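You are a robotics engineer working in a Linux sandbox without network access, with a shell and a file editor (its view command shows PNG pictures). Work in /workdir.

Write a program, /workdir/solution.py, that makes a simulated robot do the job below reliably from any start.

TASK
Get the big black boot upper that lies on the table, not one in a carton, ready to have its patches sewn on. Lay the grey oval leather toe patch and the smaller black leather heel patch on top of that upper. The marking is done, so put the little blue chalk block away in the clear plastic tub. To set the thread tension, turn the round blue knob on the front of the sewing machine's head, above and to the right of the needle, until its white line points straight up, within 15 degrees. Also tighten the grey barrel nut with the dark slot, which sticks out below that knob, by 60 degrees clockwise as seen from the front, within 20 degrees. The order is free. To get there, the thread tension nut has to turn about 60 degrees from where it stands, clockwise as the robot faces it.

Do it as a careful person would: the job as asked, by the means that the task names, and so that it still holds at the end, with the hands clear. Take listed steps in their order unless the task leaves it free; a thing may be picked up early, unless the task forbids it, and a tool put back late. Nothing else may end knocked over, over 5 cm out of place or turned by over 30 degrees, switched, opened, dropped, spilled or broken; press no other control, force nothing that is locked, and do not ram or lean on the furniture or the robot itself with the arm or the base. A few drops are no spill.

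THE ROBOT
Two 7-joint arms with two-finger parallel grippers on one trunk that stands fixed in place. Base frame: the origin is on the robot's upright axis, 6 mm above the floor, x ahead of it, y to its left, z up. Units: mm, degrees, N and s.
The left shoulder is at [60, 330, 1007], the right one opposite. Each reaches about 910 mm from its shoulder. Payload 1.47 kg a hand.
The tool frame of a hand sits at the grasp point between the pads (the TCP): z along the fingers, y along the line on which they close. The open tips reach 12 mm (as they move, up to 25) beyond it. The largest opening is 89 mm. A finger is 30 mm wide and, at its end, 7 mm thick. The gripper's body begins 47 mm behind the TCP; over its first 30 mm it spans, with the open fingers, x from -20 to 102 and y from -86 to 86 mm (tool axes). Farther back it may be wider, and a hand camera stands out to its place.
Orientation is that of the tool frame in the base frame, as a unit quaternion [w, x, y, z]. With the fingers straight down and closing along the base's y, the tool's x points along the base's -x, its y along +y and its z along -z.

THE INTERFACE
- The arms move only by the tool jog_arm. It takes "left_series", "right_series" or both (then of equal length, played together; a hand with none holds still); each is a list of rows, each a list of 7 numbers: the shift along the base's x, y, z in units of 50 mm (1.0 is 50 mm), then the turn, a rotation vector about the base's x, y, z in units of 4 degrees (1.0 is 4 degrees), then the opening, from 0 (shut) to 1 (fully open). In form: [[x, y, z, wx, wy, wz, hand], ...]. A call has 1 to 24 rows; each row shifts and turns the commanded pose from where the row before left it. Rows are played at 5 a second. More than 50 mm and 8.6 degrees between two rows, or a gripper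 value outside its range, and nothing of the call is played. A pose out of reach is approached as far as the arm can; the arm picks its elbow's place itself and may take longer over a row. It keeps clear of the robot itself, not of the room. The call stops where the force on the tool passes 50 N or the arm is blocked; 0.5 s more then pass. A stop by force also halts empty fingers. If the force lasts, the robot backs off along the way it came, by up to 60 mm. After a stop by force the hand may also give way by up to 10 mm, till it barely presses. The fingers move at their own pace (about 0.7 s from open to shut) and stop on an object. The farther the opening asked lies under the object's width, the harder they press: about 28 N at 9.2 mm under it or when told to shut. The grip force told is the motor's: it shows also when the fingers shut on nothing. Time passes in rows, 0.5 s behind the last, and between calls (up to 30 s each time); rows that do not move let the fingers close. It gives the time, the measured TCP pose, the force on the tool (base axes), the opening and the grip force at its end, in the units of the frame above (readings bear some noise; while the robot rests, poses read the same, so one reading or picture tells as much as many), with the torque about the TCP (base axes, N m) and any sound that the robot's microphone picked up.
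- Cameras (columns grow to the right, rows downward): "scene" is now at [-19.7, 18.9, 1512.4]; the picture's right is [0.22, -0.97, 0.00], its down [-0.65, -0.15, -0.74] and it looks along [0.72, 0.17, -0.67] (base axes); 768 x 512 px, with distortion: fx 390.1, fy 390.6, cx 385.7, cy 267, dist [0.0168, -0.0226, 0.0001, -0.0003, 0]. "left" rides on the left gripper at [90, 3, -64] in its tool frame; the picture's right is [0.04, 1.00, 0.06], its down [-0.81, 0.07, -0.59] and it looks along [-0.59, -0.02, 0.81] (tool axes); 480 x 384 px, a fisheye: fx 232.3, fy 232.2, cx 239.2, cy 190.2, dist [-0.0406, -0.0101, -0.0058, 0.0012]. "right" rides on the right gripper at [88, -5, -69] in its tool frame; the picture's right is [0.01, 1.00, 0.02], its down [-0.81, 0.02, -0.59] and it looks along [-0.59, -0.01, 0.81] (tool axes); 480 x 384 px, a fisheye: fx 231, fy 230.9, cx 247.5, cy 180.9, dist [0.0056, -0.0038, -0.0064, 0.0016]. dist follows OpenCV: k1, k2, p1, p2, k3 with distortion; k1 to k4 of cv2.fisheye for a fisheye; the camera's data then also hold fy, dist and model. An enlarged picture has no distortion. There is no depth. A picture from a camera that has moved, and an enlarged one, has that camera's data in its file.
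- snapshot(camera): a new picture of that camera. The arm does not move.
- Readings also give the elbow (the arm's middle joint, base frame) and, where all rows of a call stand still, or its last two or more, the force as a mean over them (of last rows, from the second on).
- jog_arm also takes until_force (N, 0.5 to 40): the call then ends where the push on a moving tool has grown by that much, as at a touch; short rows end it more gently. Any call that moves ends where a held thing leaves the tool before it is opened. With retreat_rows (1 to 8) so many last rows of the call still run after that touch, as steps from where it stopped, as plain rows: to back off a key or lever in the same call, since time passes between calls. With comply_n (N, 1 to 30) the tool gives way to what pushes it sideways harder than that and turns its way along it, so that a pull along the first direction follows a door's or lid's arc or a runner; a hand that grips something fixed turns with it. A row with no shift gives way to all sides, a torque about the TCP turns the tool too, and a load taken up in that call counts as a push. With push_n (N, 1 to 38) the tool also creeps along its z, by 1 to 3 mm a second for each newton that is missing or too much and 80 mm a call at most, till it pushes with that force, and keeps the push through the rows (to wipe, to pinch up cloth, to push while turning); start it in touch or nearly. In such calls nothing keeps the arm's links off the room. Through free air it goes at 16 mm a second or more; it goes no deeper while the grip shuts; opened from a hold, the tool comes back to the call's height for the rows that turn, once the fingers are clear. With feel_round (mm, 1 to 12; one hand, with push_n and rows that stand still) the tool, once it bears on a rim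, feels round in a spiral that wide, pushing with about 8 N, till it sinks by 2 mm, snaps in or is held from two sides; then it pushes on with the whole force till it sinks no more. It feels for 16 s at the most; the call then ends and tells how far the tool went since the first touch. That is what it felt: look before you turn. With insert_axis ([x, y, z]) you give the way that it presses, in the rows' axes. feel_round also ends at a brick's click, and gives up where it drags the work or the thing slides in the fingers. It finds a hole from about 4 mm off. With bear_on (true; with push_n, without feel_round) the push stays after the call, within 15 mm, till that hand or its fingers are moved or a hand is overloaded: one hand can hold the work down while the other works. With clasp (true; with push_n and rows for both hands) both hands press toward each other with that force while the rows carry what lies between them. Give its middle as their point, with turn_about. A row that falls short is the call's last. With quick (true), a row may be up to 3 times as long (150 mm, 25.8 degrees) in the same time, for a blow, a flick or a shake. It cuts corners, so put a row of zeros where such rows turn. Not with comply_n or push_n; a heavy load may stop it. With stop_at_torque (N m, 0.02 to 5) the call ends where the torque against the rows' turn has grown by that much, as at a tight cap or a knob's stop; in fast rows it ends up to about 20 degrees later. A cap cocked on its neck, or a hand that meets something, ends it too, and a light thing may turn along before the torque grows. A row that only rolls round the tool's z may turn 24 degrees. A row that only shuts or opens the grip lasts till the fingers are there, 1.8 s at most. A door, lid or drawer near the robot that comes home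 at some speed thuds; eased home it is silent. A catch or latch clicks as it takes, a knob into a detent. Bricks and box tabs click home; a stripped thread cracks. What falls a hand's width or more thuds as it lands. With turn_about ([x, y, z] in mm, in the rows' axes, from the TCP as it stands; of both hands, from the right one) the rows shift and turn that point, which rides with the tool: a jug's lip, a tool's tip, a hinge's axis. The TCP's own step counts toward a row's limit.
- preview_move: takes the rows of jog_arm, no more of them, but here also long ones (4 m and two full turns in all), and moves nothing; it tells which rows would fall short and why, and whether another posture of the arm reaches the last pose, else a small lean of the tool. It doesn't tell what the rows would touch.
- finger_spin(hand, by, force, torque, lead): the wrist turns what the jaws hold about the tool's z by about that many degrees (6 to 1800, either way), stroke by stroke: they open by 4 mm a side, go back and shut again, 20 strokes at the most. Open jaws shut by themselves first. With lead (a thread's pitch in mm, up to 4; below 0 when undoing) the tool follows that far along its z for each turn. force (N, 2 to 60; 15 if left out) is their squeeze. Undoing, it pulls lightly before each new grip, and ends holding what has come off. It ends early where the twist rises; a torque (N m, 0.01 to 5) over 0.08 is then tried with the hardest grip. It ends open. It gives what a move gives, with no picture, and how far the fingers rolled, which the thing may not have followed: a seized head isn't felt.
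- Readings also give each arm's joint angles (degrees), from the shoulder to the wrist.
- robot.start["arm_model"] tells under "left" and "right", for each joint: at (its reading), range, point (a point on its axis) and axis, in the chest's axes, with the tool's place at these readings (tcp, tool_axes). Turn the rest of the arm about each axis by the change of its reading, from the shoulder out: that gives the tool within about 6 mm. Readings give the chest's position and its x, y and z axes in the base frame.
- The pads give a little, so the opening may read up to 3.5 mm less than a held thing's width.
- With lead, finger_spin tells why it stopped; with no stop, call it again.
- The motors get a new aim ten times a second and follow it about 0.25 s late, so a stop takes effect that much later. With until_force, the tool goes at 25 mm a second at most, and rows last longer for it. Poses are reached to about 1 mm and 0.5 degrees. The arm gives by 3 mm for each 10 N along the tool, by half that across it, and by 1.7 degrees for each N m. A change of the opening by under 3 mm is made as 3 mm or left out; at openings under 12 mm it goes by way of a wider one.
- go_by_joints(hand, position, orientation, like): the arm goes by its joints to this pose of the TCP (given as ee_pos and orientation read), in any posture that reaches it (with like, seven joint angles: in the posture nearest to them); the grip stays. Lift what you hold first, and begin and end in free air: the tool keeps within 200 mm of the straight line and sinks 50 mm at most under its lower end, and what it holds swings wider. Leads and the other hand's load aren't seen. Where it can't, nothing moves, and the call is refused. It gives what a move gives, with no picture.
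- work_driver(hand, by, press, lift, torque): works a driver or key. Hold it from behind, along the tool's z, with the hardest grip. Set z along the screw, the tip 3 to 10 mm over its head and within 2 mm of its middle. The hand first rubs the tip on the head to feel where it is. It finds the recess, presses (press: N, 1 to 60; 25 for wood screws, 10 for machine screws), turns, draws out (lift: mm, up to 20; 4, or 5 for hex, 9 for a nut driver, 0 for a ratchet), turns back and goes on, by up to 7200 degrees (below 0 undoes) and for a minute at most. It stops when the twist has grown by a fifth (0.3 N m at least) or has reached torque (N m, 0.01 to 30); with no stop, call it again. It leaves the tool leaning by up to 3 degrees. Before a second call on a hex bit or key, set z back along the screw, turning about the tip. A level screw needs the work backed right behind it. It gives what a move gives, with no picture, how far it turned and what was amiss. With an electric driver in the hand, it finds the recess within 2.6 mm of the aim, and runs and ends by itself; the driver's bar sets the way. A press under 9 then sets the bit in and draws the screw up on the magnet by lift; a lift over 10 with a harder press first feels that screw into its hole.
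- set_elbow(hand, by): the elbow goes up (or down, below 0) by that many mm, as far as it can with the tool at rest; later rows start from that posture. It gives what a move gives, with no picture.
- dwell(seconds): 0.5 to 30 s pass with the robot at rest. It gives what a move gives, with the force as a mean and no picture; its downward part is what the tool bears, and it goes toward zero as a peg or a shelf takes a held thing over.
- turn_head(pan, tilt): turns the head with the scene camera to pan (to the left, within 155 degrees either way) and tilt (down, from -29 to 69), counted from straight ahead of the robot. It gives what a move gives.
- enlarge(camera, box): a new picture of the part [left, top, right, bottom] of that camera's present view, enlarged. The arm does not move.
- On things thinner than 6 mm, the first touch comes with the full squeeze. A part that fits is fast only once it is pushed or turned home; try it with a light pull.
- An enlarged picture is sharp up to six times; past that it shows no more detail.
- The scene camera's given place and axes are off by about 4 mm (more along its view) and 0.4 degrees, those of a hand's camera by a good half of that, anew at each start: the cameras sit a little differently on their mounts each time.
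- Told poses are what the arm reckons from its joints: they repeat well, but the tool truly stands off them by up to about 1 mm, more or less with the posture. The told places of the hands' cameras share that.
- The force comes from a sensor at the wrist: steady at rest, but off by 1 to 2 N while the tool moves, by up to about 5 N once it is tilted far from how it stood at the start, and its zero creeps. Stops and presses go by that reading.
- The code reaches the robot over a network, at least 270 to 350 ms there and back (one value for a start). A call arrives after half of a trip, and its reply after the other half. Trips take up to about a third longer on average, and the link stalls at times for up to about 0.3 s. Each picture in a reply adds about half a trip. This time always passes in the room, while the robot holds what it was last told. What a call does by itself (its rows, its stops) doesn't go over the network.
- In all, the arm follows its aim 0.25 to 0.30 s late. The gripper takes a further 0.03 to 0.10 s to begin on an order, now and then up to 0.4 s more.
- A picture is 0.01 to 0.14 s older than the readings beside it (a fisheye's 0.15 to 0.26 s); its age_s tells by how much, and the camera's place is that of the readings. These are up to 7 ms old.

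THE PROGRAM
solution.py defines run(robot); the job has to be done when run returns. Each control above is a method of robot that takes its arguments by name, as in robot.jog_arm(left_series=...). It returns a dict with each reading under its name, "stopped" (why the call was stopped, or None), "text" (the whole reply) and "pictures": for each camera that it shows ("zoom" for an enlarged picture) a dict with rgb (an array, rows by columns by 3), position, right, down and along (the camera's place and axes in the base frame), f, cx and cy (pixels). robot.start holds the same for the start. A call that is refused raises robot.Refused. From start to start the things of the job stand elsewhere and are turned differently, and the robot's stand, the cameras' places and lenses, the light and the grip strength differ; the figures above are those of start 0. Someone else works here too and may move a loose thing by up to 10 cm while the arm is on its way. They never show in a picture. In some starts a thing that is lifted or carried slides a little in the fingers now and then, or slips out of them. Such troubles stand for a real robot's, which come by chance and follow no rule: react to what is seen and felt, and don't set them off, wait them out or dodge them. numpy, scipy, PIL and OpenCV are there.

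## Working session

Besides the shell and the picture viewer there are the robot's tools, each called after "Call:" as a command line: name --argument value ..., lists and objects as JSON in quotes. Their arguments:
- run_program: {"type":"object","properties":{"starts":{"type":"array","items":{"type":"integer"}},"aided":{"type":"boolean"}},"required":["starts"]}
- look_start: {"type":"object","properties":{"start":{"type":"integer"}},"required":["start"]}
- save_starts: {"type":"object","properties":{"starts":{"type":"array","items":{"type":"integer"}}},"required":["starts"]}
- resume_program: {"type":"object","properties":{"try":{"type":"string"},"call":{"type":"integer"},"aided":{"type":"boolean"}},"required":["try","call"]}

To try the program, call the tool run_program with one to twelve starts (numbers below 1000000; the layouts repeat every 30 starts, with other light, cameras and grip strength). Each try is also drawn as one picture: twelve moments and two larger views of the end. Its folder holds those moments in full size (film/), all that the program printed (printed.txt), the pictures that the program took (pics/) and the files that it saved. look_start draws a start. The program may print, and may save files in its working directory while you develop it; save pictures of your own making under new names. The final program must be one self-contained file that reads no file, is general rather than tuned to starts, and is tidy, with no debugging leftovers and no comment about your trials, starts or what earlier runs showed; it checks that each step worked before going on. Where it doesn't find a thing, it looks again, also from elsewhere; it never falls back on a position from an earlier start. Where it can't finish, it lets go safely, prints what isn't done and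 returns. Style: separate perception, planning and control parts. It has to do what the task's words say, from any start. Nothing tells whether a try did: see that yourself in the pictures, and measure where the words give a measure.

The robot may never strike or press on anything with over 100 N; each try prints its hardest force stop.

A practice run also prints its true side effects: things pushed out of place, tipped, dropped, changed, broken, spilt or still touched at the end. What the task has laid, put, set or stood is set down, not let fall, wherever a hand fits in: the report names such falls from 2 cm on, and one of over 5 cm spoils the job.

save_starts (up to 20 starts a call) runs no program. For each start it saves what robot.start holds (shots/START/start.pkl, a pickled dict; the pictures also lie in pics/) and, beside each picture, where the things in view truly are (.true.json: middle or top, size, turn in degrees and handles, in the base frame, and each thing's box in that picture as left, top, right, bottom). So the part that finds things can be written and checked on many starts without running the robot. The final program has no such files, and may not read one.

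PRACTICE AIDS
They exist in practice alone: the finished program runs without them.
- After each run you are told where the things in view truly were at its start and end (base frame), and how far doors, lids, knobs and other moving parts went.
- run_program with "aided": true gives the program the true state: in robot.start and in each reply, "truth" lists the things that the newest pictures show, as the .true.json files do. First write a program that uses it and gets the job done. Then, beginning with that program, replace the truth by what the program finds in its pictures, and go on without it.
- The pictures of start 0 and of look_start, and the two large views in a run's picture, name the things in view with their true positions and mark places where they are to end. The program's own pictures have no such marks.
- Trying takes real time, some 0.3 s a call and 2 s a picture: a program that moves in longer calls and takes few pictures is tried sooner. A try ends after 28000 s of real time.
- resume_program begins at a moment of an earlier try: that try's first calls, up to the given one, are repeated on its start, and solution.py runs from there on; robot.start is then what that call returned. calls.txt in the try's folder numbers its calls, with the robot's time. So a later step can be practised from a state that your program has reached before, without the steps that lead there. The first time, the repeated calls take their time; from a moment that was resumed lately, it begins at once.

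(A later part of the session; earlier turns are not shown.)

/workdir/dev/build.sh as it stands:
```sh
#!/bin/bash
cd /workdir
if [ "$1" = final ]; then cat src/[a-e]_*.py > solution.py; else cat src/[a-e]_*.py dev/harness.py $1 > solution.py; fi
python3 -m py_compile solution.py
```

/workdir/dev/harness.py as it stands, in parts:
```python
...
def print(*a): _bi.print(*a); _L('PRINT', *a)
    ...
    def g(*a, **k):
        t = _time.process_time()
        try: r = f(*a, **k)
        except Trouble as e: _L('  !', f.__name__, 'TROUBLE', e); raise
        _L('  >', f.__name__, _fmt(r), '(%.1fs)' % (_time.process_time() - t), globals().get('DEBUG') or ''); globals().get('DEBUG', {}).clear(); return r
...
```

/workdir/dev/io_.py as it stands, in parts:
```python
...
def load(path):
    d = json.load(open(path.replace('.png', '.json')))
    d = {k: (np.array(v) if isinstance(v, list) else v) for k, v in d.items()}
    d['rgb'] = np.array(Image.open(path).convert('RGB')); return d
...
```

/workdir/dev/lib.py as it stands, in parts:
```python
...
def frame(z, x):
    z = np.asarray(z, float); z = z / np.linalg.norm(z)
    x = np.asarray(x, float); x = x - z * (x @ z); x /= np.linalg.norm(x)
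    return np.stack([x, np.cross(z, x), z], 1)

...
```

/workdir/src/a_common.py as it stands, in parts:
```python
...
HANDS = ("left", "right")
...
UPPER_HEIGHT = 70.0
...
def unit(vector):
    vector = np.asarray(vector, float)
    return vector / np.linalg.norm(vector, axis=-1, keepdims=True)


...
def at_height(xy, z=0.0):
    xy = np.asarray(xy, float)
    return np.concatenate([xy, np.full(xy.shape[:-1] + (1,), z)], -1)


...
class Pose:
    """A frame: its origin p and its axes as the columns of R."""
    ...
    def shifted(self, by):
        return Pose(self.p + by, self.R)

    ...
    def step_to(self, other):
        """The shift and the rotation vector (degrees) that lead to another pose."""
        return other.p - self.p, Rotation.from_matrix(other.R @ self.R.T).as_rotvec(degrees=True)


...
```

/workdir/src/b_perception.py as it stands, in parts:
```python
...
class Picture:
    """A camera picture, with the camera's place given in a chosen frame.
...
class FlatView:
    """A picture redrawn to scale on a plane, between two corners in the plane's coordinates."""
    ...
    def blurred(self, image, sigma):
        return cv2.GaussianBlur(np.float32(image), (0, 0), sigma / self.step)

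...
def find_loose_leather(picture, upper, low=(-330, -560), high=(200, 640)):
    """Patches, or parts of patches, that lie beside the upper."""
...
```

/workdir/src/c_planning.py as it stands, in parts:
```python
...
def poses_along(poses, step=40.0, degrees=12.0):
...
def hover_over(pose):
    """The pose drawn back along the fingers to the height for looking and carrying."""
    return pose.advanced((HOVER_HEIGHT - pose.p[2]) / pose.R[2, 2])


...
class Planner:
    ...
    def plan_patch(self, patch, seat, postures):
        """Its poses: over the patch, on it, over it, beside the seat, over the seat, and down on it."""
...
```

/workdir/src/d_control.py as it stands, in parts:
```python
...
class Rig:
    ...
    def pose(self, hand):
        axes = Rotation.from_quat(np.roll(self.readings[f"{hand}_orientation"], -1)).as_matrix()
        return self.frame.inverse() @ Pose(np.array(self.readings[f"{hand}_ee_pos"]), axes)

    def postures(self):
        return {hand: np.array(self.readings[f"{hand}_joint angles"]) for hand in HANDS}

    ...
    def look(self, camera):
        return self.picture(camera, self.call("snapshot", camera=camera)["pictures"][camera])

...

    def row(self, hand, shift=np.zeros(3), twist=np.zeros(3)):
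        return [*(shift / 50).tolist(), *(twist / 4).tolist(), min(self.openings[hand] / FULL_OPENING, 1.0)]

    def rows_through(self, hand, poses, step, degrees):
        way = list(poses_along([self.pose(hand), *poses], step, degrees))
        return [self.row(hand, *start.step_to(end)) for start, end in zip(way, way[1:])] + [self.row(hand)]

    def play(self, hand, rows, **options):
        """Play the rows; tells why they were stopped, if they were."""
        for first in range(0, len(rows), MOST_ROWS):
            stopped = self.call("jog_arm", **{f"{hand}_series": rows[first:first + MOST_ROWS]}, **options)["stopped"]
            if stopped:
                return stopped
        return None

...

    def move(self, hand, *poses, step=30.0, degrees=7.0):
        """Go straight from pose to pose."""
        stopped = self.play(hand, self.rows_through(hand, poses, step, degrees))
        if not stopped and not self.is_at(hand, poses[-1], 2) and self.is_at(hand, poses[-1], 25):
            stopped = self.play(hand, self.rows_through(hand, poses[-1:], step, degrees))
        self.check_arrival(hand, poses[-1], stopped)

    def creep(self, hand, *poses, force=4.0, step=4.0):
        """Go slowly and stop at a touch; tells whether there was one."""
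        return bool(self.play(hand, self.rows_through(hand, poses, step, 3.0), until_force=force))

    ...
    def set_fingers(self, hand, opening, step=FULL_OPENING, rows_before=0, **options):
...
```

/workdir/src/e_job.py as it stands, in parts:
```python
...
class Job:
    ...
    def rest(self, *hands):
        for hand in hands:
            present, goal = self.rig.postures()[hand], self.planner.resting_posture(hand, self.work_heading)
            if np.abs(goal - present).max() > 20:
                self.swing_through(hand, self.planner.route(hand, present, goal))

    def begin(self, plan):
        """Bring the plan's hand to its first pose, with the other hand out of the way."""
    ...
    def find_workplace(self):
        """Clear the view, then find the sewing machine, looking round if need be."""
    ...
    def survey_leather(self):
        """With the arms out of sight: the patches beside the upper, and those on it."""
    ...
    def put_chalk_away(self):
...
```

View /tmp/m.png

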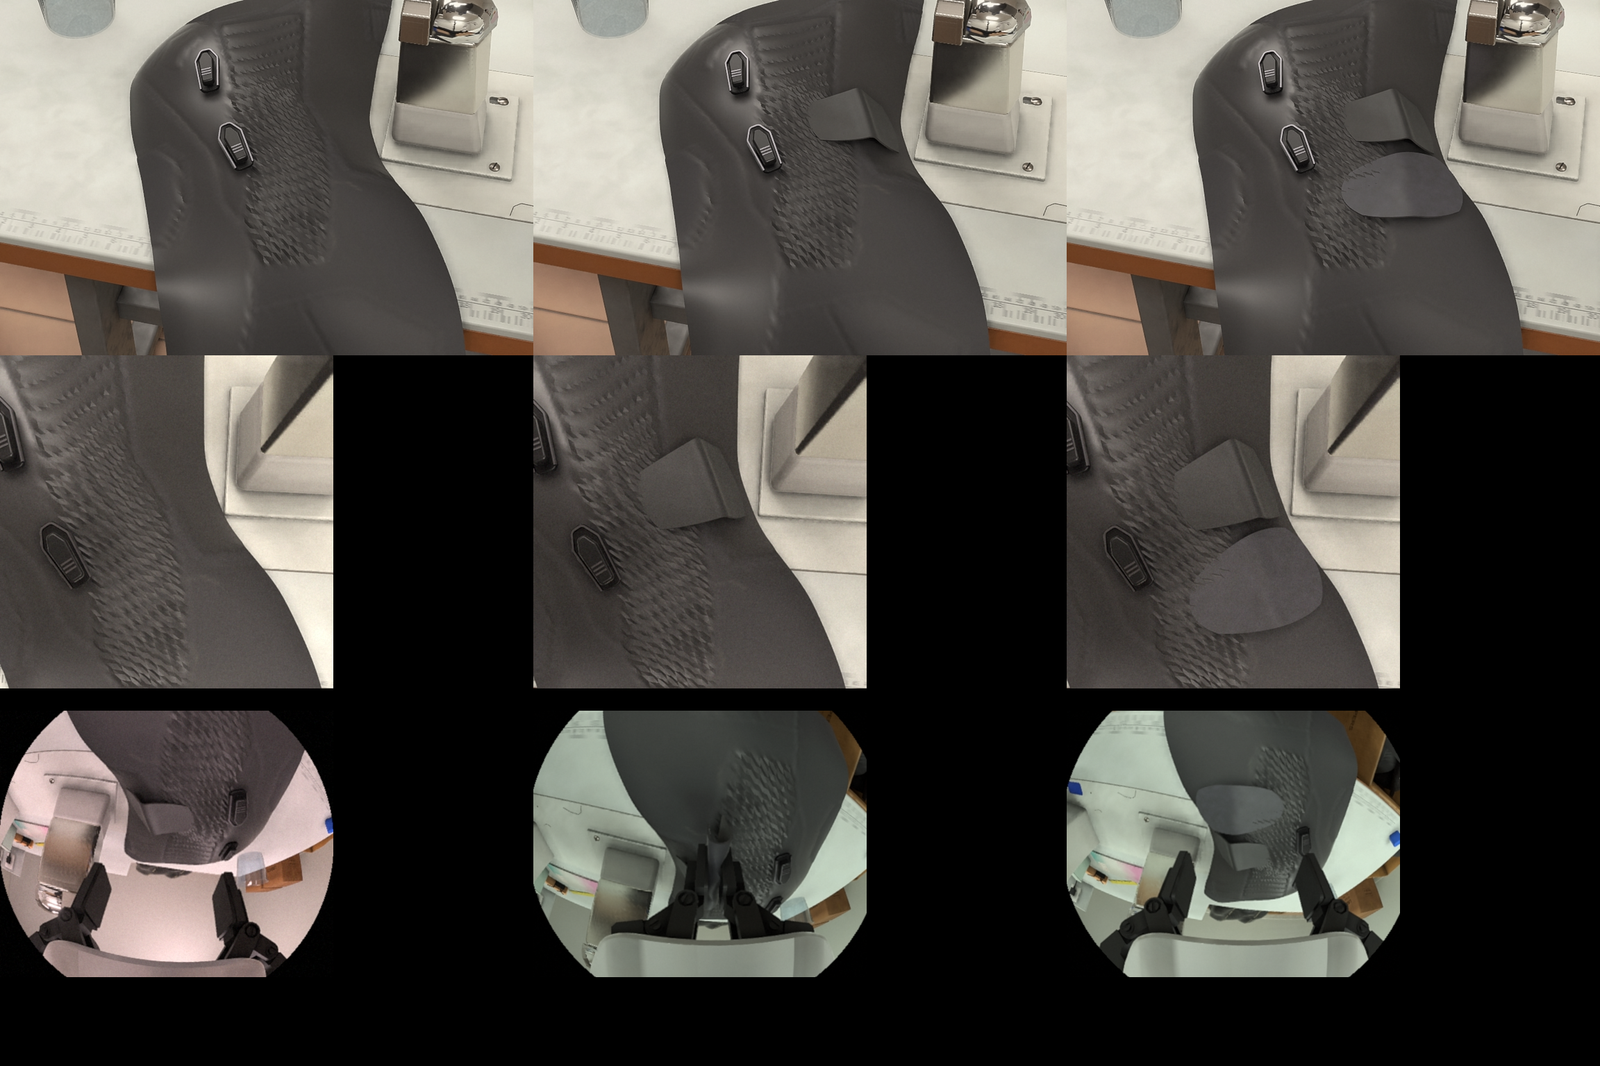

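```bash
cd /workdir && cat > dev/t4.py <<'EOF'
import sys; sys.path.insert(0,'dev')
from t2 import *
np.set_printoptions(precision=2,suppress=True,linewidth=200)
D=pickle.load(open('runs/015_start0/data.pkl','rb')); F=Pose(*D['bench'])
def height(pics,xy,half=20,sig=(0.8,5)):
    best=[]
    for z in np.arange(0,90,1.5):
        ims=[]
        for p in pics:
            v=FlatView(p,xy-half,xy+half,0.5,(0,0,z)); g=np.log(v.rgb.mean(-1)+5); g=v.blurred(g,sig[0])-v.blurred(g,sig[1]); ims.append(unit(g.ravel()-g.mean()))
        best.append((ims[0]@ims[1],z))
    return max(best)
for keys in (('bare_z0','bare_z1'),('bare_0','bare_1')):
  pics=[Picture(D[k],F) for k in keys]; print(keys)
  print('      ',' '.join('%8d'%y for y in range(300,90,-25)))
  for x in range(75,-176,-25):
    print('%5d '%x,' '.join('%3d(%.1f)'%height(pics,np.array([x,y],float))[::-1] for y in range(300,90,-25)))
out=[]
vs=[FlatView(Picture(D[k],F),(-200,20),(150,370),0.7,(0,0,35)) for k in ('bare_scene','p0_scene','p1_scene')]
for v in vs: out.append(np.clip(v.rgb*2,0,255))
G=[v.blurred(np.log(v.rgb.mean(-1)+5),1.2) for v in vs]
o2=[]
for a,b in ((0,1),(1,2),(0,2)):
    d=G[b]-G[a]; d-=np.median(d); o2.append(np.repeat(np.clip(128+600*d,0,255)[...,None],3,-1))
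im=np.vstack([np.hstack([o.transpose(1,0,2)[::-1,::-1] for o in row]) for row in (out,o2)])
cv2.imwrite('/tmp/m.png',im[...,::-1].astype(np.uint8))
EOF
python3 dev/t4.py
```

```text
('bare_z0', 'bare_z1')
            300      275      250      225      200      175      150      125      100
   75   61(0.7)  54(0.8)  51(0.8)  45(0.8)  42(0.9)   0(0.1)   3(1.0)  57(0.5)  88(0.1)
   50   63(0.6)  60(0.9)  52(0.9)  46(0.8)  43(0.9)  21(0.2)   3(1.0)   1(0.8)  88(0.2)
   25   63(0.7)  61(0.9)  55(0.9)  49(0.8)  43(0.8)  36(0.7)   3(1.0)   4(1.0)   7(0.9)
    0   37(0.8)  51(0.9)  54(0.9)  49(0.8)  42(0.7)  37(0.8)   7(0.9)   4(1.0)   4(1.0)
  -25   34(0.4)  55(0.9)  54(0.8)  48(0.8)  43(0.6)  37(0.6)  27(0.6)   4(1.0)   6(1.0)
  -50   27(0.4)  55(0.8)  54(0.8)  51(0.7)  42(0.5)  37(0.4)  33(0.7)  16(0.6)   7(1.0)
  -75   84(0.3)  36(0.6)  52(0.8)  49(0.7)  36(0.6)  33(0.6)  31(0.8)  51(0.4)  15(0.9)
 -100   64(0.2)  19(0.7)  33(0.6)  33(0.8)  30(0.8)  30(0.8)  28(0.8)  81(0.4)  30(0.3)
 -125    7(0.5)  15(0.6)  25(0.4)  19(0.9)  21(0.9)  22(0.8)  25(0.9)  84(0.4)  58(0.3)
 -150    6(0.4)   1(0.5)   4(0.6)  15(0.8)  16(0.8)  19(0.8)  22(0.8)  85(0.4)  58(0.2)
 -175   75(0.9)   0(0.6)  82(0.6)   6(0.5)   9(0.5)  12(0.2)  63(0.3)  85(0.3)  57(0.2)
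('bare_0', 'bare_1')
            300      275      250      225      200      175      150      125      100
   75   58(0.9)  58(0.9)  52(0.6)  43(0.7)  40(0.6)   0(0.1)   6(1.0)  64(0.3)  88(0.1)
   50   63(0.9)  58(0.9)  54(0.6)  46(0.5)  42(0.6)  31(0.0)   4(1.0)   0(0.8)   0(0.3)
   25   64(0.9)  60(0.9)  58(0.7)  52(0.5)  40(0.6)  33(0.5)   4(1.0)   6(1.0)   9(0.8)
    0   63(0.9)  52(0.8)  57(0.8)  51(0.6)  40(0.7)  37(0.7)   7(0.8)   4(1.0)   6(1.0)
  -25   37(0.5)  57(0.8)  57(0.8)  49(0.7)  40(0.6)  39(0.7)  24(0.3)   6(1.0)   7(1.0)
  -50   31(0.3)  57(0.7)  57(0.8)  52(0.7)  42(0.6)  37(0.7)  34(0.7)  24(0.6)   9(1.0)
  -75   18(0.7)  28(0.4)  55(0.8)  52(0.7)  34(0.7)  34(0.8)  33(0.7)  27(0.2)  15(0.9)
 -100    7(1.0)  24(0.4)  34(0.5)  33(0.7)  31(0.7)  31(0.8)  31(0.7)  79(0.2)  13(0.2)
 -125    7(1.0)  24(0.5)  36(0.4)  19(0.7)  21(0.7)  24(0.7)  25(0.8)   0(0.2)   0(0.1)
 -150   78(0.9)  88(0.5)  31(0.3)  15(0.7)  15(0.8)  19(0.7)  21(0.7)  21(0.6)   0(0.2)
 -175   69(0.2)  10(0.0)  27(0.3)  33(0.7)  34(0.5)   6(0.3)   0(0.4)   1(0.3)  33(0.1)<string>:85: RuntimeWarning: invalid value encountered in divide
```

View /tmp/m.png

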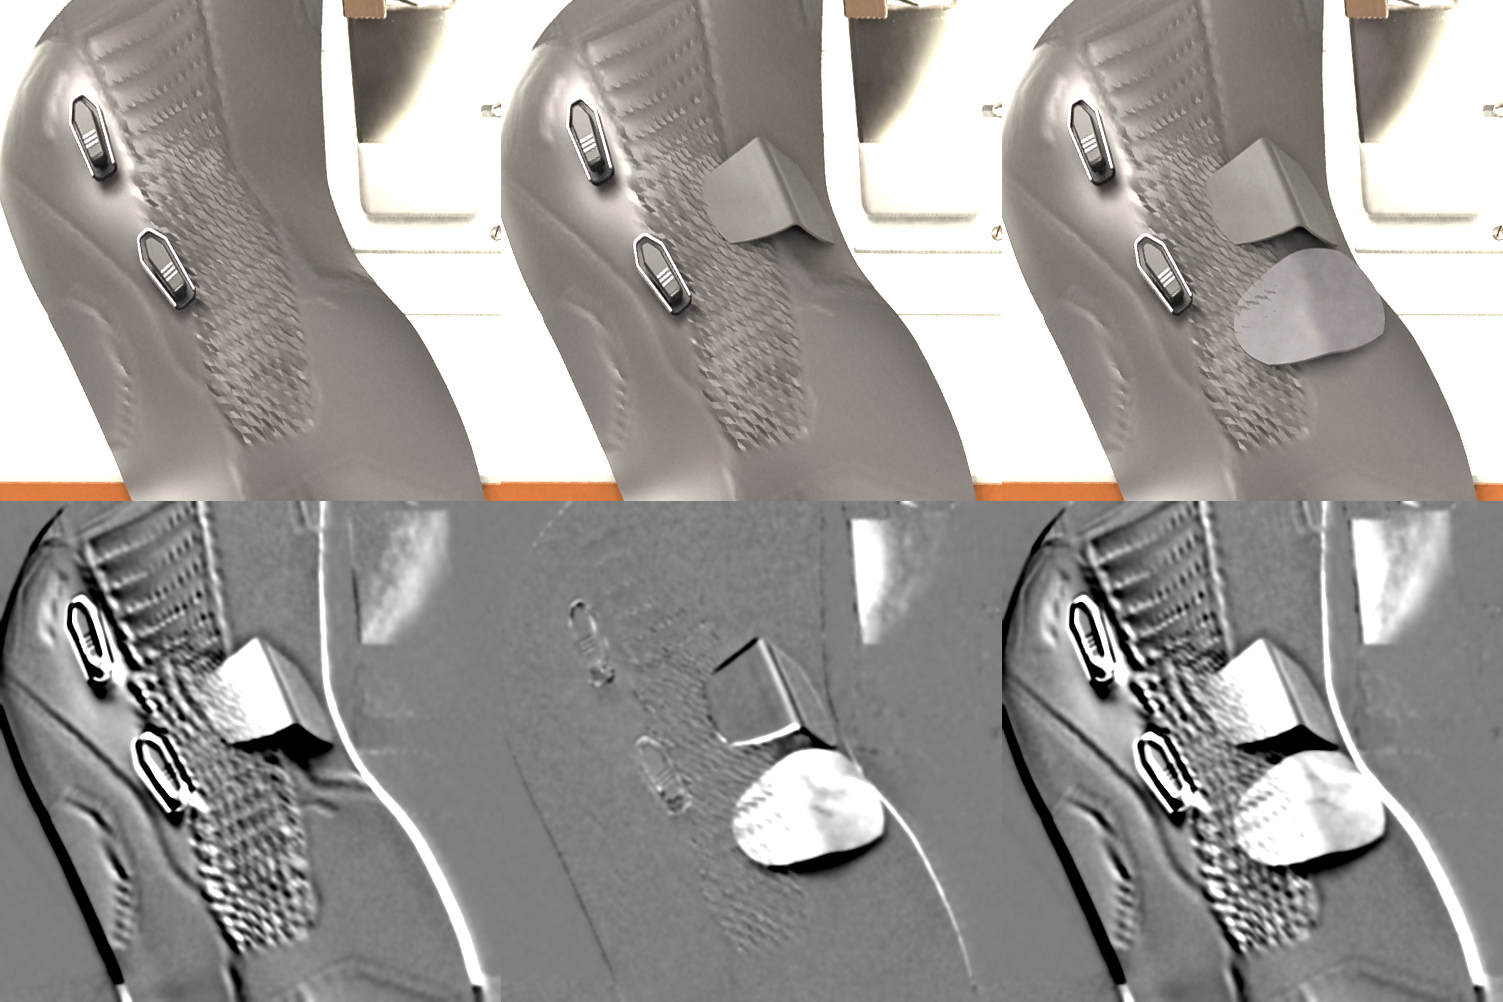

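```bash
cd /workdir && python3 - <<'EOF'
p='src/d_control.py'; s=open(p).read()
a=s.index('    def rows_through'); b=s.index('    def play')
s=s[:a]+'''    def rows_through(self, hand, poses, step, degrees, opening=None):
        """Rows along the poses; if an opening is given, the fingers go to it on the way."""
        way, rows = list(poses_along([self.pose(hand), *poses], step, degrees)), []
        openings = np.linspace(self.openings[hand], self.openings[hand] if opening is None else opening, len(way))
        for start, end, between in zip(way, way[1:], openings[1:]):
            self.openings[hand] = float(between)
            rows.append(self.row(hand, *start.step_to(end)))
        return rows + [self.row(hand)]

'''+s[b:]
s=s.replace('''def move(self, hand, *poses, step=30.0, degrees=7.0):''','''def move(self, hand, *poses, step=30.0, degrees=7.0, opening=None):''')
s=s.replace('''stopped = self.play(hand, self.rows_through(hand, poses, step, degrees))
        if not''','''stopped = self.play(hand, self.rows_through(hand, poses, step, degrees, opening))
        if not''')
s=s.replace('''    def row(self, hand, shift=np.zeros(3), twist=np.zeros(3)):
        return [*(shift / 50).tolist(), *(twist / 4).tolist(),''','''    def row(self, hand, shift=np.zeros(3), twist=np.zeros(3)):
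        shift, twist = self.frame.R @ shift, self.frame.R @ twist
        return [*(shift / 50).tolist(), *(twist / 4).tolist(),''')
open(p,'w').write(s)
EOF
cat > dev/x3.py <<'EOF'

def _run(robot):
    job = Job(robot); rig = job.rig
    job.find_workplace()
    loose, _ = job.survey_leather()
    for seat, height in ((np.array([10., 212]), 40), (np.array([-82., 175]), 27)):
        patch = min(loose, key=lambda sheet: np.linalg.norm(sheet.centre - seat))
        plan = job.planner.plan_patch(patch, seat, rig.postures())
        job.begin(plan)
        seen = min(find_loose_leather(rig.look(plan.hand), job.planner.upper, patch.centre - 170, patch.centre + 170), key=lambda sheet: np.linalg.norm(sheet.centre - patch.centre))
        hand, (hover, pinch, _, beside, over, down) = plan.hand, plan.poses
        pinch = pinch.shifted(at_height(seen.centre - patch.centre))
        rig.move(hand, pinch.shifted(18 * Z))
        rig.creep(hand, pinch.shifted(-12 * Z), force=3.0, step=2.5)
        rig.set_fingers(hand, 13.0, step=5.0, rows_before=5, push_n=10)
        rig.move(hand, hover, step=15)
        rig.look(hand)
        down = down.shifted((height - UPPER_HEIGHT / 2) * Z)
        rig.move(hand, beside, over)
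        rig.move(hand, down.shifted(28 * Z), step=15)
        rig.look(hand)
        rig.move(hand, down.shifted(8 * Z), step=3, opening=36)
        rig.look(hand)
        rig.set_fingers(hand, 50.0, step=5.0); rig.look(hand)
        rig.set_fingers(hand, 80.0, step=5.0); rig.look(hand)
        rig.move(hand, hover_over(down), step=20)
        rig.look(hand)
        loose, _ = job.survey_leather()
    for _ in range(2):
        try: job.put_chalk_away(); break
        except Trouble as e: print(e); rig.move('left', hover_over(rig.pose('left')))
    job.rest(*HANDS)
EOF
dev/build.sh dev/x3.py
```

```text
(no output)
```

Call:
run_program --starts '[0,4]' --aided true

```text
start 0: the program ran to its end; ended at 178 s after 99 calls; force stops 0; side effects: none; picture: runs/016_start0/film.png
truly, at the start (base frame, mm): grey toe patch middle [575.0, -267.0, 755.0], its own corners [[546.0, -313.0, 755.0], [612.0, -307.0, 755.0], [593.0, -223.0, 755.0], [548.0, -227.0, 755.0]], 100% lying open; boot upper at the machine middle [693.0, 175.0, 772.0], its own corners [[461.0, 227.0, 700.0], [459.0, -24.0, 714.0], [945.0, 115.0, 759.0], [821.0, 320.0, 755.0]], 93% lying open; black heel patch middle [574.0, -117.0, 755.0], its own corners [[544.0, -161.0, 755.0], [604.0, -161.0, 755.0], [595.0, -74.0, 755.0], [552.0, -74.0, 755.0]], 100% lying open; blue chalk holder middle [563.0, 478.0, 769.0], turned 151.0 degrees; clear tub middle [820.0, 437.0, 794.0], turned -152.0 degrees; blue pre-tension knob middle [665.0, -39.0, 1122.0], turned to -70.0 degrees (shut -90.0, open 90.0); thread tension nut middle [666.0, 8.0, 1051.0], turned to 0.0 degrees (shut -90.0, open 90.0); counter reset key middle [672.0, -260.0, 1114.0], slid to -0.0 (shut 0.0,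 open 2.0)
truly, at the end (base frame, mm): grey toe patch middle [589.0, 133.0, 783.0], its own corners [[582.0, 80.0, 779.0], [639.0, 113.0, 787.0], [587.0, 181.0, 788.0], [549.0, 159.0, 779.0]], 100% lying open; boot upper at the machine middle [686.0, 178.0, 770.0], its own corners [[458.0, 237.0, 694.0], [455.0, -14.0, 700.0], [936.0, 114.0, 756.0], [816.0, 322.0, 755.0]], 92% lying open; black heel patch middle [690.0, 147.0, 785.0], its own corners [[673.0, 100.0, 769.0], [730.0, 117.0, 767.0], [700.0, 192.0, 801.0], [658.0, 180.0, 800.0]], 100% lying open; blue chalk holder middle [835.0, 441.0, 773.0], turned -175.0 degrees; clear tub middle [822.0, 436.0, 794.0], turned -152.0 degrees; blue pre-tension knob middle [665.0, -39.0, 1122.0], turned to -70.0 degrees (shut -90.0, open 90.0); thread tension nut middle [666.0, 8.0, 1051.0], turned to 0.0 degrees (shut -90.0, open 90.0)
truly, parts that move: blue pre-tension knob turns from -90 (shut) to 90 (open) degrees: -70 at the start, -70 to -70 on the way, -70 at the end; thread tension nut turns from -90 (shut) to 90 (open) degrees: 0 at the start, 0 to 0 on the way, 0 at the end; counter reset key slides from 0 (shut) to 2 (open) mm: -0 at the start, -0 to -0 on the way, -0 at the end; power switch turns from -12 (shut) to 12 (open) degrees: 12 at the start, 12 to 12 on the way, 12 at the end; back-tack key slides from 0 (shut) to 2 (open) mm: -0 at the start, -0 to -0 on the way, -0 at the end; handwheel turns from 0 (shut) to 360 (open) degrees: 0 at the start, 0 to 0 on the way, 0 at the end; stitch length dial turns from -60 (shut) to 60 (open) degrees: 0 at the start, 0 to 0 on the way, 0 at the end; speed dial turns from -60 (shut) to 60 (open) degrees: 0 at the start, 0 to 0 on the way, 0 at the end
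solution.py:305: RuntimeWarning: overflow encountered in multiply
  return cv2.distanceTransform(np.uint8(~mask), cv2.DIST_L2, 5) * self.step <= by

start 4: the program ran to its end; ended at 190 s after 99 calls; force stops 0; side effects: none; picture: runs/016_start4/film.png
truly, at the start (base frame, mm): grey toe patch middle [625.0, -371.0, 768.0], its own corners [[594.0, -415.0, 768.0], [660.0, -412.0, 768.0], [645.0, -327.0, 768.0], [600.0, -329.0, 768.0]], 100% lying open; boot upper at the machine middle [764.0, 66.0, 785.0], its own corners [[534.0, 129.0, 712.0], [521.0, -122.0, 726.0], [1013.0, -6.0, 771.0], [898.0, 205.0, 767.0]], 93% lying open; black heel patch middle [631.0, -221.0, 768.0], its own corners [[599.0, -263.0, 768.0], [659.0, -265.0, 768.0], [654.0, -178.0, 768.0], [611.0, -177.0, 768.0]], 100% lying open; blue chalk holder middle [670.0, 374.0, 781.0], turned 94.0 degrees; clear tub middle [835.0, 379.0, 805.0], turned -139.0 degrees; blue pre-tension knob middle [726.0, -147.0, 1135.0], turned to -70.0 degrees (shut -90.0, open 90.0); thread tension nut middle [729.0, -100.0, 1063.0], turned to 0.0 degrees (shut -90.0, open 90.0); counter reset key middle [723.0, -368.0, 1127.0], slid to -0.0 (shut 0.0, open 2.0); half-stitch key middle [754.0, -85.0, 1039.0], slid to -0.0 (shut 0.0, open 2.0)
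truly, at the end (base frame, mm): grey toe patch middle [668.0, 19.0, 796.0], its own corners [[658.0, -34.0, 791.0], [717.0, -2.0, 795.0], [667.0, 67.0, 801.0], [628.0, 47.0, 793.0]], 100% lying open; boot upper at the machine middle [757.0, 70.0, 782.0], its own corners [[532.0, 139.0, 707.0], [516.0, -112.0, 713.0], [1004.0, -6.0, 768.0], [894.0, 207.0, 767.0]], 92% lying open; black heel patch middle [758.0, 37.0, 797.0], its own corners [[733.0, -6.0, 783.0], [791.0, 3.0, 777.0], [775.0, 80.0, 812.0], [732.0, 75.0, 813.0]], 100% lying open; blue chalk holder middle [850.0, 382.0, 785.0], turned 3.0 degrees; clear tub middle [837.0, 379.0, 805.0], turned -139.0 degrees; blue pre-tension knob middle [726.0, -147.0, 1135.0], turned to -70.0 degrees (shut -90.0, open 90.0); thread tension nut middle [729.0, -100.0, 1063.0], turned to 0.0 degrees (shut -90.0, open 90.0)
truly, parts that move: blue pre-tension knob turns from -90 (shut) to 90 (open) degrees: -70 at the start, -70 to -70 on the way, -70 at the end; thread tension nut turns from -90 (shut) to 90 (open) degrees: 0 at the start, 0 to 0 on the way, 0 at the end; counter reset key slides from 0 (shut) to 2 (open) mm: -0 at the start, -0 to -0 on the way, -0 at the end; half-stitch key slides from 0 (shut) to 2 (open) mm: -0 at the start, -0 to -0 on the way, -0 at the end; power switch turns from -12 (shut) to 12 (open) degrees: 12 at the start, 12 to 12 on the way, 12 at the end; back-tack key slides from 0 (shut) to 2 (open) mm: -0 at the start, -0 to -0 on the way, -0 at the end; speed dial turns from -60 (shut) to 60 (open) degrees: 0 at the start, 0 to 0 on the way, 0 at the end; stitch length dial turns from -60 (shut) to 60 (open) degrees: 0 at the start, 0 to 0 on the way, 0 at the end
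solution.py:305: RuntimeWarning: overflow encountered in multiply
  return cv2.distanceTransform(np.uint8(~mask), cv2.DIST_L2, 5) * self.step <= by
```

```bash
cd /workdir && cat > dev/lg.sh <<'EOF'
#!/bin/bash
# usage: lg.sh run from to
sed 's/the force on the tool changed.*//; s/ q \[[^]]*\]//; s/; the commanded pose.*//' runs/$1/log.txt | cut -c1-${W:-170} | sed -n "/$2/,/$3/p" | grep -v -e ' go_ ' -e '> route' -e enlarge -e snapshot -e '> sight'
EOF
chmod +x dev/lg.sh; dev/lg.sh 016_start4 push_n ZZZ
```

```text
20 t=45 jog r [-98.8 -75.9  24.7] F [0.0, 0.8, 10.2] w 12.1 {'push_n': 10} 
     TRUE black heel patch [-101.6  -76.2    5.6] {'lies_open': 0.57} [[-132, -95, -2], [-73, -95, -1], [-80, -54, -1], [-123, -55, -1]]
21 t=48 jog r [-108.5  -80.9  127.6] F [-0.1, 0.0, 0.2] w 11.3  
     TRUE black heel patch [-112.4  -82.5  104.6] {'lies_open': 0.2} [[-142, -90, 90], [-83, -88, 89], [-91, -78, 85], [-134, -76, 85]]
22 t=49 jog r [-104.9  -79.3  134.9] F [0.2, -0.2, -0.4] w 11.3  
     TRUE black heel patch [-108.4  -80.4  111.6] {'lies_open': 0.18} [[-138, -88, 97], [-79, -85, 97], [-86, -76, 93], [-130, -74, 92]]
24 t=54 jog r [ -1.4 208.5 134.5] F [0.2, -0.7, -1.1] w 11.3  
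     TRUE black heel patch [  7.6 208.8 112.6] {'lies_open': 0.23} [[-9, 197, 85], [42, 211, 114], [34, 220, 107], [-3, 212, 85]]
25 t=56 jog r [ -2.3 209.4  89.6] F [0.8, -0.9, -0.9] w 11.3  
     TRUE boot upper at the machine [ 16.3 216.1  14.6] {'lies_open': 0.93} 
     TRUE black heel patch [  6.6 209.8  67.6] {'lies_open': 0.22} [[-9, 198, 40], [41, 212, 69], [34, 221, 62], [-4, 214, 40]]
27 t=59 jog r [ -1.6 209.1  69.6] F [0.7, -0.6, -0.6] w 35.5  
     TRUE boot upper at the machine [ 15.3 216.1  13.6] {'lies_open': 0.92} 
     TRUE black heel patch [  7.7 206.8  55.6] {'lies_open': 0.5} [[-10, 182, 27], [44, 196, 47], [30, 234, 58], [-4, 214, 37]]
29 t=62 jog r [ -1.5 209.   70. ] F [0.4, -0.9, -1.0] w 49.9  
     TRUE black heel patch [  7.7 204.8  59.6] {'lies_open': 0.64} [[-10, 177, 29], [45, 186, 48], [27, 238, 65], [-11, 229, 44]]
     TRUE black heel patch [  7.7 204.8  59.6] {'lies_open': 0.65} [[-10, 177, 29], [45, 186, 48], [27, 238, 65], [-11, 229, 44]]
31 t=65 jog r [ -1.4 208.9  69.8] F [0.4, -1.0, -1.3] w 80.0  
     TRUE boot upper at the machine [ 14.3 217.   13.6] {'lies_open': 0.92} 
     TRUE black heel patch [ 16.4 186.1  28.6] {'lies_open': 1.0} [[-7, 141, 15], [52, 153, 8], [33, 230, 44], [-11, 222, 45]]
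33 t=68 jog r [-43.7 199.  134.4] F [0.2, -1.0, -1.2] w 80.0  
  > find_loose_leather [Sheet([-105.1 -232. ] h-84 a6551)] (0.4s) 
  > survey_leather [[Sheet([-105.1 -232. ] h-84 a6551)], []] (0.4s) 
  > plan_patch Plan(right q[ -46.   31.   50.   98.  -26.   64. -159.] Pose([-105.1 -232.   135. ] z[ 0.  0. -1.] x[-0.99  0.11  0.  ]) .. Pose([-86.1 174.   59.1] z[ 0.1
44 t=92 jog r [-103.9 -230.3  134.7] F [-0.1, -0.1, -0.2] w 58.1  
45 t=93 jog r [-105.3 -232.3  134.5] F [-0.1, -0.1, -0.2] w 58.1  
  > find_loose_leather [Sheet([-108.5 -229.5] h-84 a5981), Sheet([ -10.7 -232.7] h-89 a799)] (0.1s) 
47 t=96 jog r [-108.6 -229.1   39.4] F [-0.1, -0.1, 0.0] w 58.1  
48 t=99 jog r [-108.5 -229.7   21.2] F [-0.4, 0.2, 0.7] w 58.1 {'until_force': 3.0} stopped in row 10 (right hand): 
49 t=103 jog r [-105.6 -229.2   25.7] F [1.4, -0.3, 9.3] w 11.7 {'push_n': 10} 
     TRUE grey toe patch [-103.3 -228.3    5.6] {'lies_open': 0.57} [[-131, -248, -1], [-64, -243, 0], [-87, -206, -1], [-132, -208, -1]]
50 t=106 jog r [-108.1 -232.7  128.1] F [-0.3, 0.1, 0.0] w 11.3  
     TRUE grey toe patch [-107.1 -233.5  102.6] {'lies_open': 0.24} [[-131, -236, 86], [-68, -252, 101], [-93, -229, 79], [-137, -222, 89]]
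51 t=108 jog r [-104.7 -231.5  134.9] F [-0.4, -0.2, -0.2] w 11.3  
     TRUE grey toe patch [-103.2 -232.3  109.6] {'lies_open': 0.23} [[-127, -235, 92], [-66, -251, 108], [-89, -228, 86], [-133, -221, 95]]
53 t=112 jog r [-86.1 172.3 134.2] F [0.0, -0.8, -0.7] w 11.3  
     TRUE grey toe patch [-80.2 172.7 109.6] {'lies_open': 0.24} [[-97, 162, 89], [-38, 168, 116], [-65, 182, 88], [-108, 174, 90]]
54 t=114 jog r [-86.  173.6  79.9] F [-0.2, -0.6, 0.1] w 11.3  
     TRUE grey toe patch [-80.2 173.7  54.6] {'lies_open': 0.24} [[-98, 163, 34], [-38, 169, 61], [-65, 183, 34], [-108, 175, 36]]
     TRUE boot upper at the machine [ 14.3 217.   12.6] {'lies_open': 0.92} 
     TRUE black heel patch [ 17.4 185.1  27.6] {'lies_open': 1.0} [[-6, 140, 14], [52, 151, 8], [32, 229, 42], [-11, 222, 42]]
     TRUE grey toe patch [-80.3 174.7  55.6] {'lies_open': 0.23} [[-98, 164, 34], [-38, 170, 61], [-65, 183, 34], [-109, 176, 36]]
56 t=118 jog r [-86.2 175.2  58.4] F [-0.1, -0.2, 0.6] w 36.3  
     TRUE grey toe patch [-80.3 175.7  33.6] {'lies_open': 0.61} [[-93, 144, 16], [-35, 163, 42], [-67, 195, 15], [-111, 187, 15]]
     TRUE boot upper at the machine [ 12.2 219.   11.6] {'lies_open': 0.95} 
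     TRUE black heel patch [ 16.4 186.1  22.6] {'lies_open': 1.0} [[-7, 140, 10], [52, 151, 7], [31, 230, 36], [-12, 224, 33]]
58 t=120 jog r [-86.3 175.1  58.9] F [-0.3, -0.4, 0.0] w 49.5  
     TRUE grey toe patch [-80.2 171.7  43.6] {'lies_open': 0.77} [[-94, 134, 22], [-33, 155, 39], [-73, 202, 32], [-116, 191, 40]]
     TRUE boot upper at the machine [ 10.2 218.9  11.6] {'lies_open': 0.92} 
     TRUE black heel patch [ 13.4 186.   26.6] {'lies_open': 1.0} [[-10, 142, 13], [48, 152, 8], [29, 230, 41], [-15, 223, 41]]
60 t=124 jog r [-86.4 175.2  58.8] F [-0.2, -0.2, -0.4] w 79.6  
     TRUE grey toe patch [-76.9 164.8  26.6] {'lies_open': 1.0} [[-85, 112, 22], [-27, 146, 26], [-80, 213, 32], [-118, 191, 24]]
     TRUE boot upper at the machine [ 10.2 218.9  12.6] {'lies_open': 0.92} 
     TRUE black heel patch [ 12.4 185.9  27.6] {'lies_open': 1.0} [[-11, 142, 14], [47, 153, 8], [28, 230, 43], [-15, 223, 44]]
62 t=126 jog r [-100.5  170.   134.1] F [-0.1, -0.7, -0.4] w 79.6  
  > find_loose_leather [] (0.3s) 
  > survey_leather [[], []] (0.4s) 
  > plan_overview Plan(left q[ -3.   1.   0. 110.   6.  31.  -9.] Pose([-80. 500. 330.] z[ 0.62  0.   -0.79] x[0.79 0.   0.62]) .. Pose([-80. 500. 330.] z[ 0.62  0.   -0.
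71 t=142 jog l [-79.4 501.2 329.6] F [0.0, -0.4, 0.2] w 88.9  
  > find_chalk Chalk([-89.1 523.1  13.1] h95 [26.2 15.8 26.2]) (0.2s) 
  > find_tub Tub([ 75.6 533.3] 0.984) (0.6s) {'tub': np.float32(0.97508734)}
  > find_chalk Chalk([-91.4 521.9  13.8] h96 [27.5 16.6 27.5]) (0.1s) 
  > find_tub Tub([ 73.4 532.2] 0.987) (0.3s) {'tub': np.float32(0.9843642)}
  > survey_chalk Chalk([-91.4 521.9  13.8] h96 [27.5 16.6 27.5]) (1.3s) 
  > plan_chalk_grip Plan(left q[-4. 30.  0. 87.  0. 63. 89.] Pose([-91.4 521.9 135. ] z[ 0.  0. -1.] x[-0.1  1.   0. ]) .. Pose([-91.4 521.9  38.7] z[ 0.  0. -1.] x[-0.1 
78 t=150 jog l [-91.5 521.8 135.1] F [0.0, 0.2, 0.0] w 40.6  
79 t=152 jog l [-91.4 522.1  83.7] F [-0.1, 0.1, 0.1] w 40.6  
  > find_chalk Chalk([-88.2 519.2  13.9] h96 [27.7 16.7 27.7]) (0.1s) 
82 t=157 jog l [-88.2 518.8  38.4] F [0.1, 0.2, 0.3] w 40.6 {'until_force': 4.0} 
83 t=159 jog l [-88.2 518.8  38.8] F [0.0, 0.2, 0.1] w 17.2  
     TRUE blue chalk holder [-88.3 519.7  11.6] {'yaw': 93.0, 'tilt': 0} 
84 t=161 jog l [-91.6 522.  134.7] F [-0.1, 0.2, -0.1] w 17.2  
     TRUE blue chalk holder [-91.4 523.6 107.6] {'yaw': 94.0, 'tilt': 0} 
  > pick_chalk [left, Chalk([ 0.4  0.1 24.9] h-1 [27.7 16.7 27.7])] (0.3s) 
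  > plan_chalk_release [[Pose([ 66.5 531.5 133.3] z[ 0.34  0.03 -0.94] x[0.93 0.09 0.34])], [Pose([ 66.5 531.5 133.3] z[ 0.34  0.03 -0.94] x[0.93 0.09 0.34]), Pose([ 66.5
85 t=165 jog l [ 66.7 531.9 133.8] F [-0.1, -0.2, 0.0] w 17.2  
     TRUE blue chalk holder [ 77.4 532.4 108.6] {'yaw': 4.0, 'tilt': 20} 
  > find_tub Tub([ 76.4 532.3] 0.987) (0.3s) {'tub': np.float32(0.9256125)}
87 t=171 jog l [ 83.9 532.2  52. ] F [0.0, -0.2, -0.1] w 16.8 {'until_force': 3.0} 
     TRUE blue chalk holder [ 94.4 533.   26.6] {'yaw': 4.0, 'tilt': 20} 
     TRUE clear tub [ 79.5 530.5  35.6] {'yaw': -139.0, 'tilt': 0} 
89 t=173 jog l [ 83.9 532.4  52.4] F [0.0, -0.2, 0.1] w 24.2  
     TRUE blue chalk holder [ 92.4 533.9  15.6] {'yaw': 3.0, 'tilt': 0} 
90 t=177 jog l [ 69.5 531.5 133.3] F [0.0, -0.2, 0.1] w 24.2  
  > lower_chalk None (0.5s) 
  > plan_overview Plan(left q[ -3.   1.   0. 110.   6.  31.  -9.] Pose([-80. 500. 330.] z[ 0.62  0.   -0.79] x[0.79 0.   0.62]) .. Pose([-80. 500. 330.] z[ 0.62  0.   -0.
92 t=180 jog l [-79.3 500.2 328.4] F [0.2, -0.4, -0.1] w 88.9  
  > find_chalk Chalk([ 92.2 537.6  12.8] h-177 [25.6 15.5 25.6]) (0.2s) 
  > find_tub Tub([ 76.3 533.8] 0.980) (0.6s) {'tub': np.float32(0.9719414)}
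  > find_chalk Chalk([ 90.  536.2  13.9] h5 [27.7 16.7 27.7]) (0.1s) 
  > find_tub Tub([ 75.1 532.9] 0.987) (0.3s) {'tub': np.float32(0.984143)}
  > survey_chalk Chalk([ 90.  536.2  13.9] h5 [27.7 16.7 27.7]) (1.3s) 
  > put_chalk_away None (3.3s) 
```

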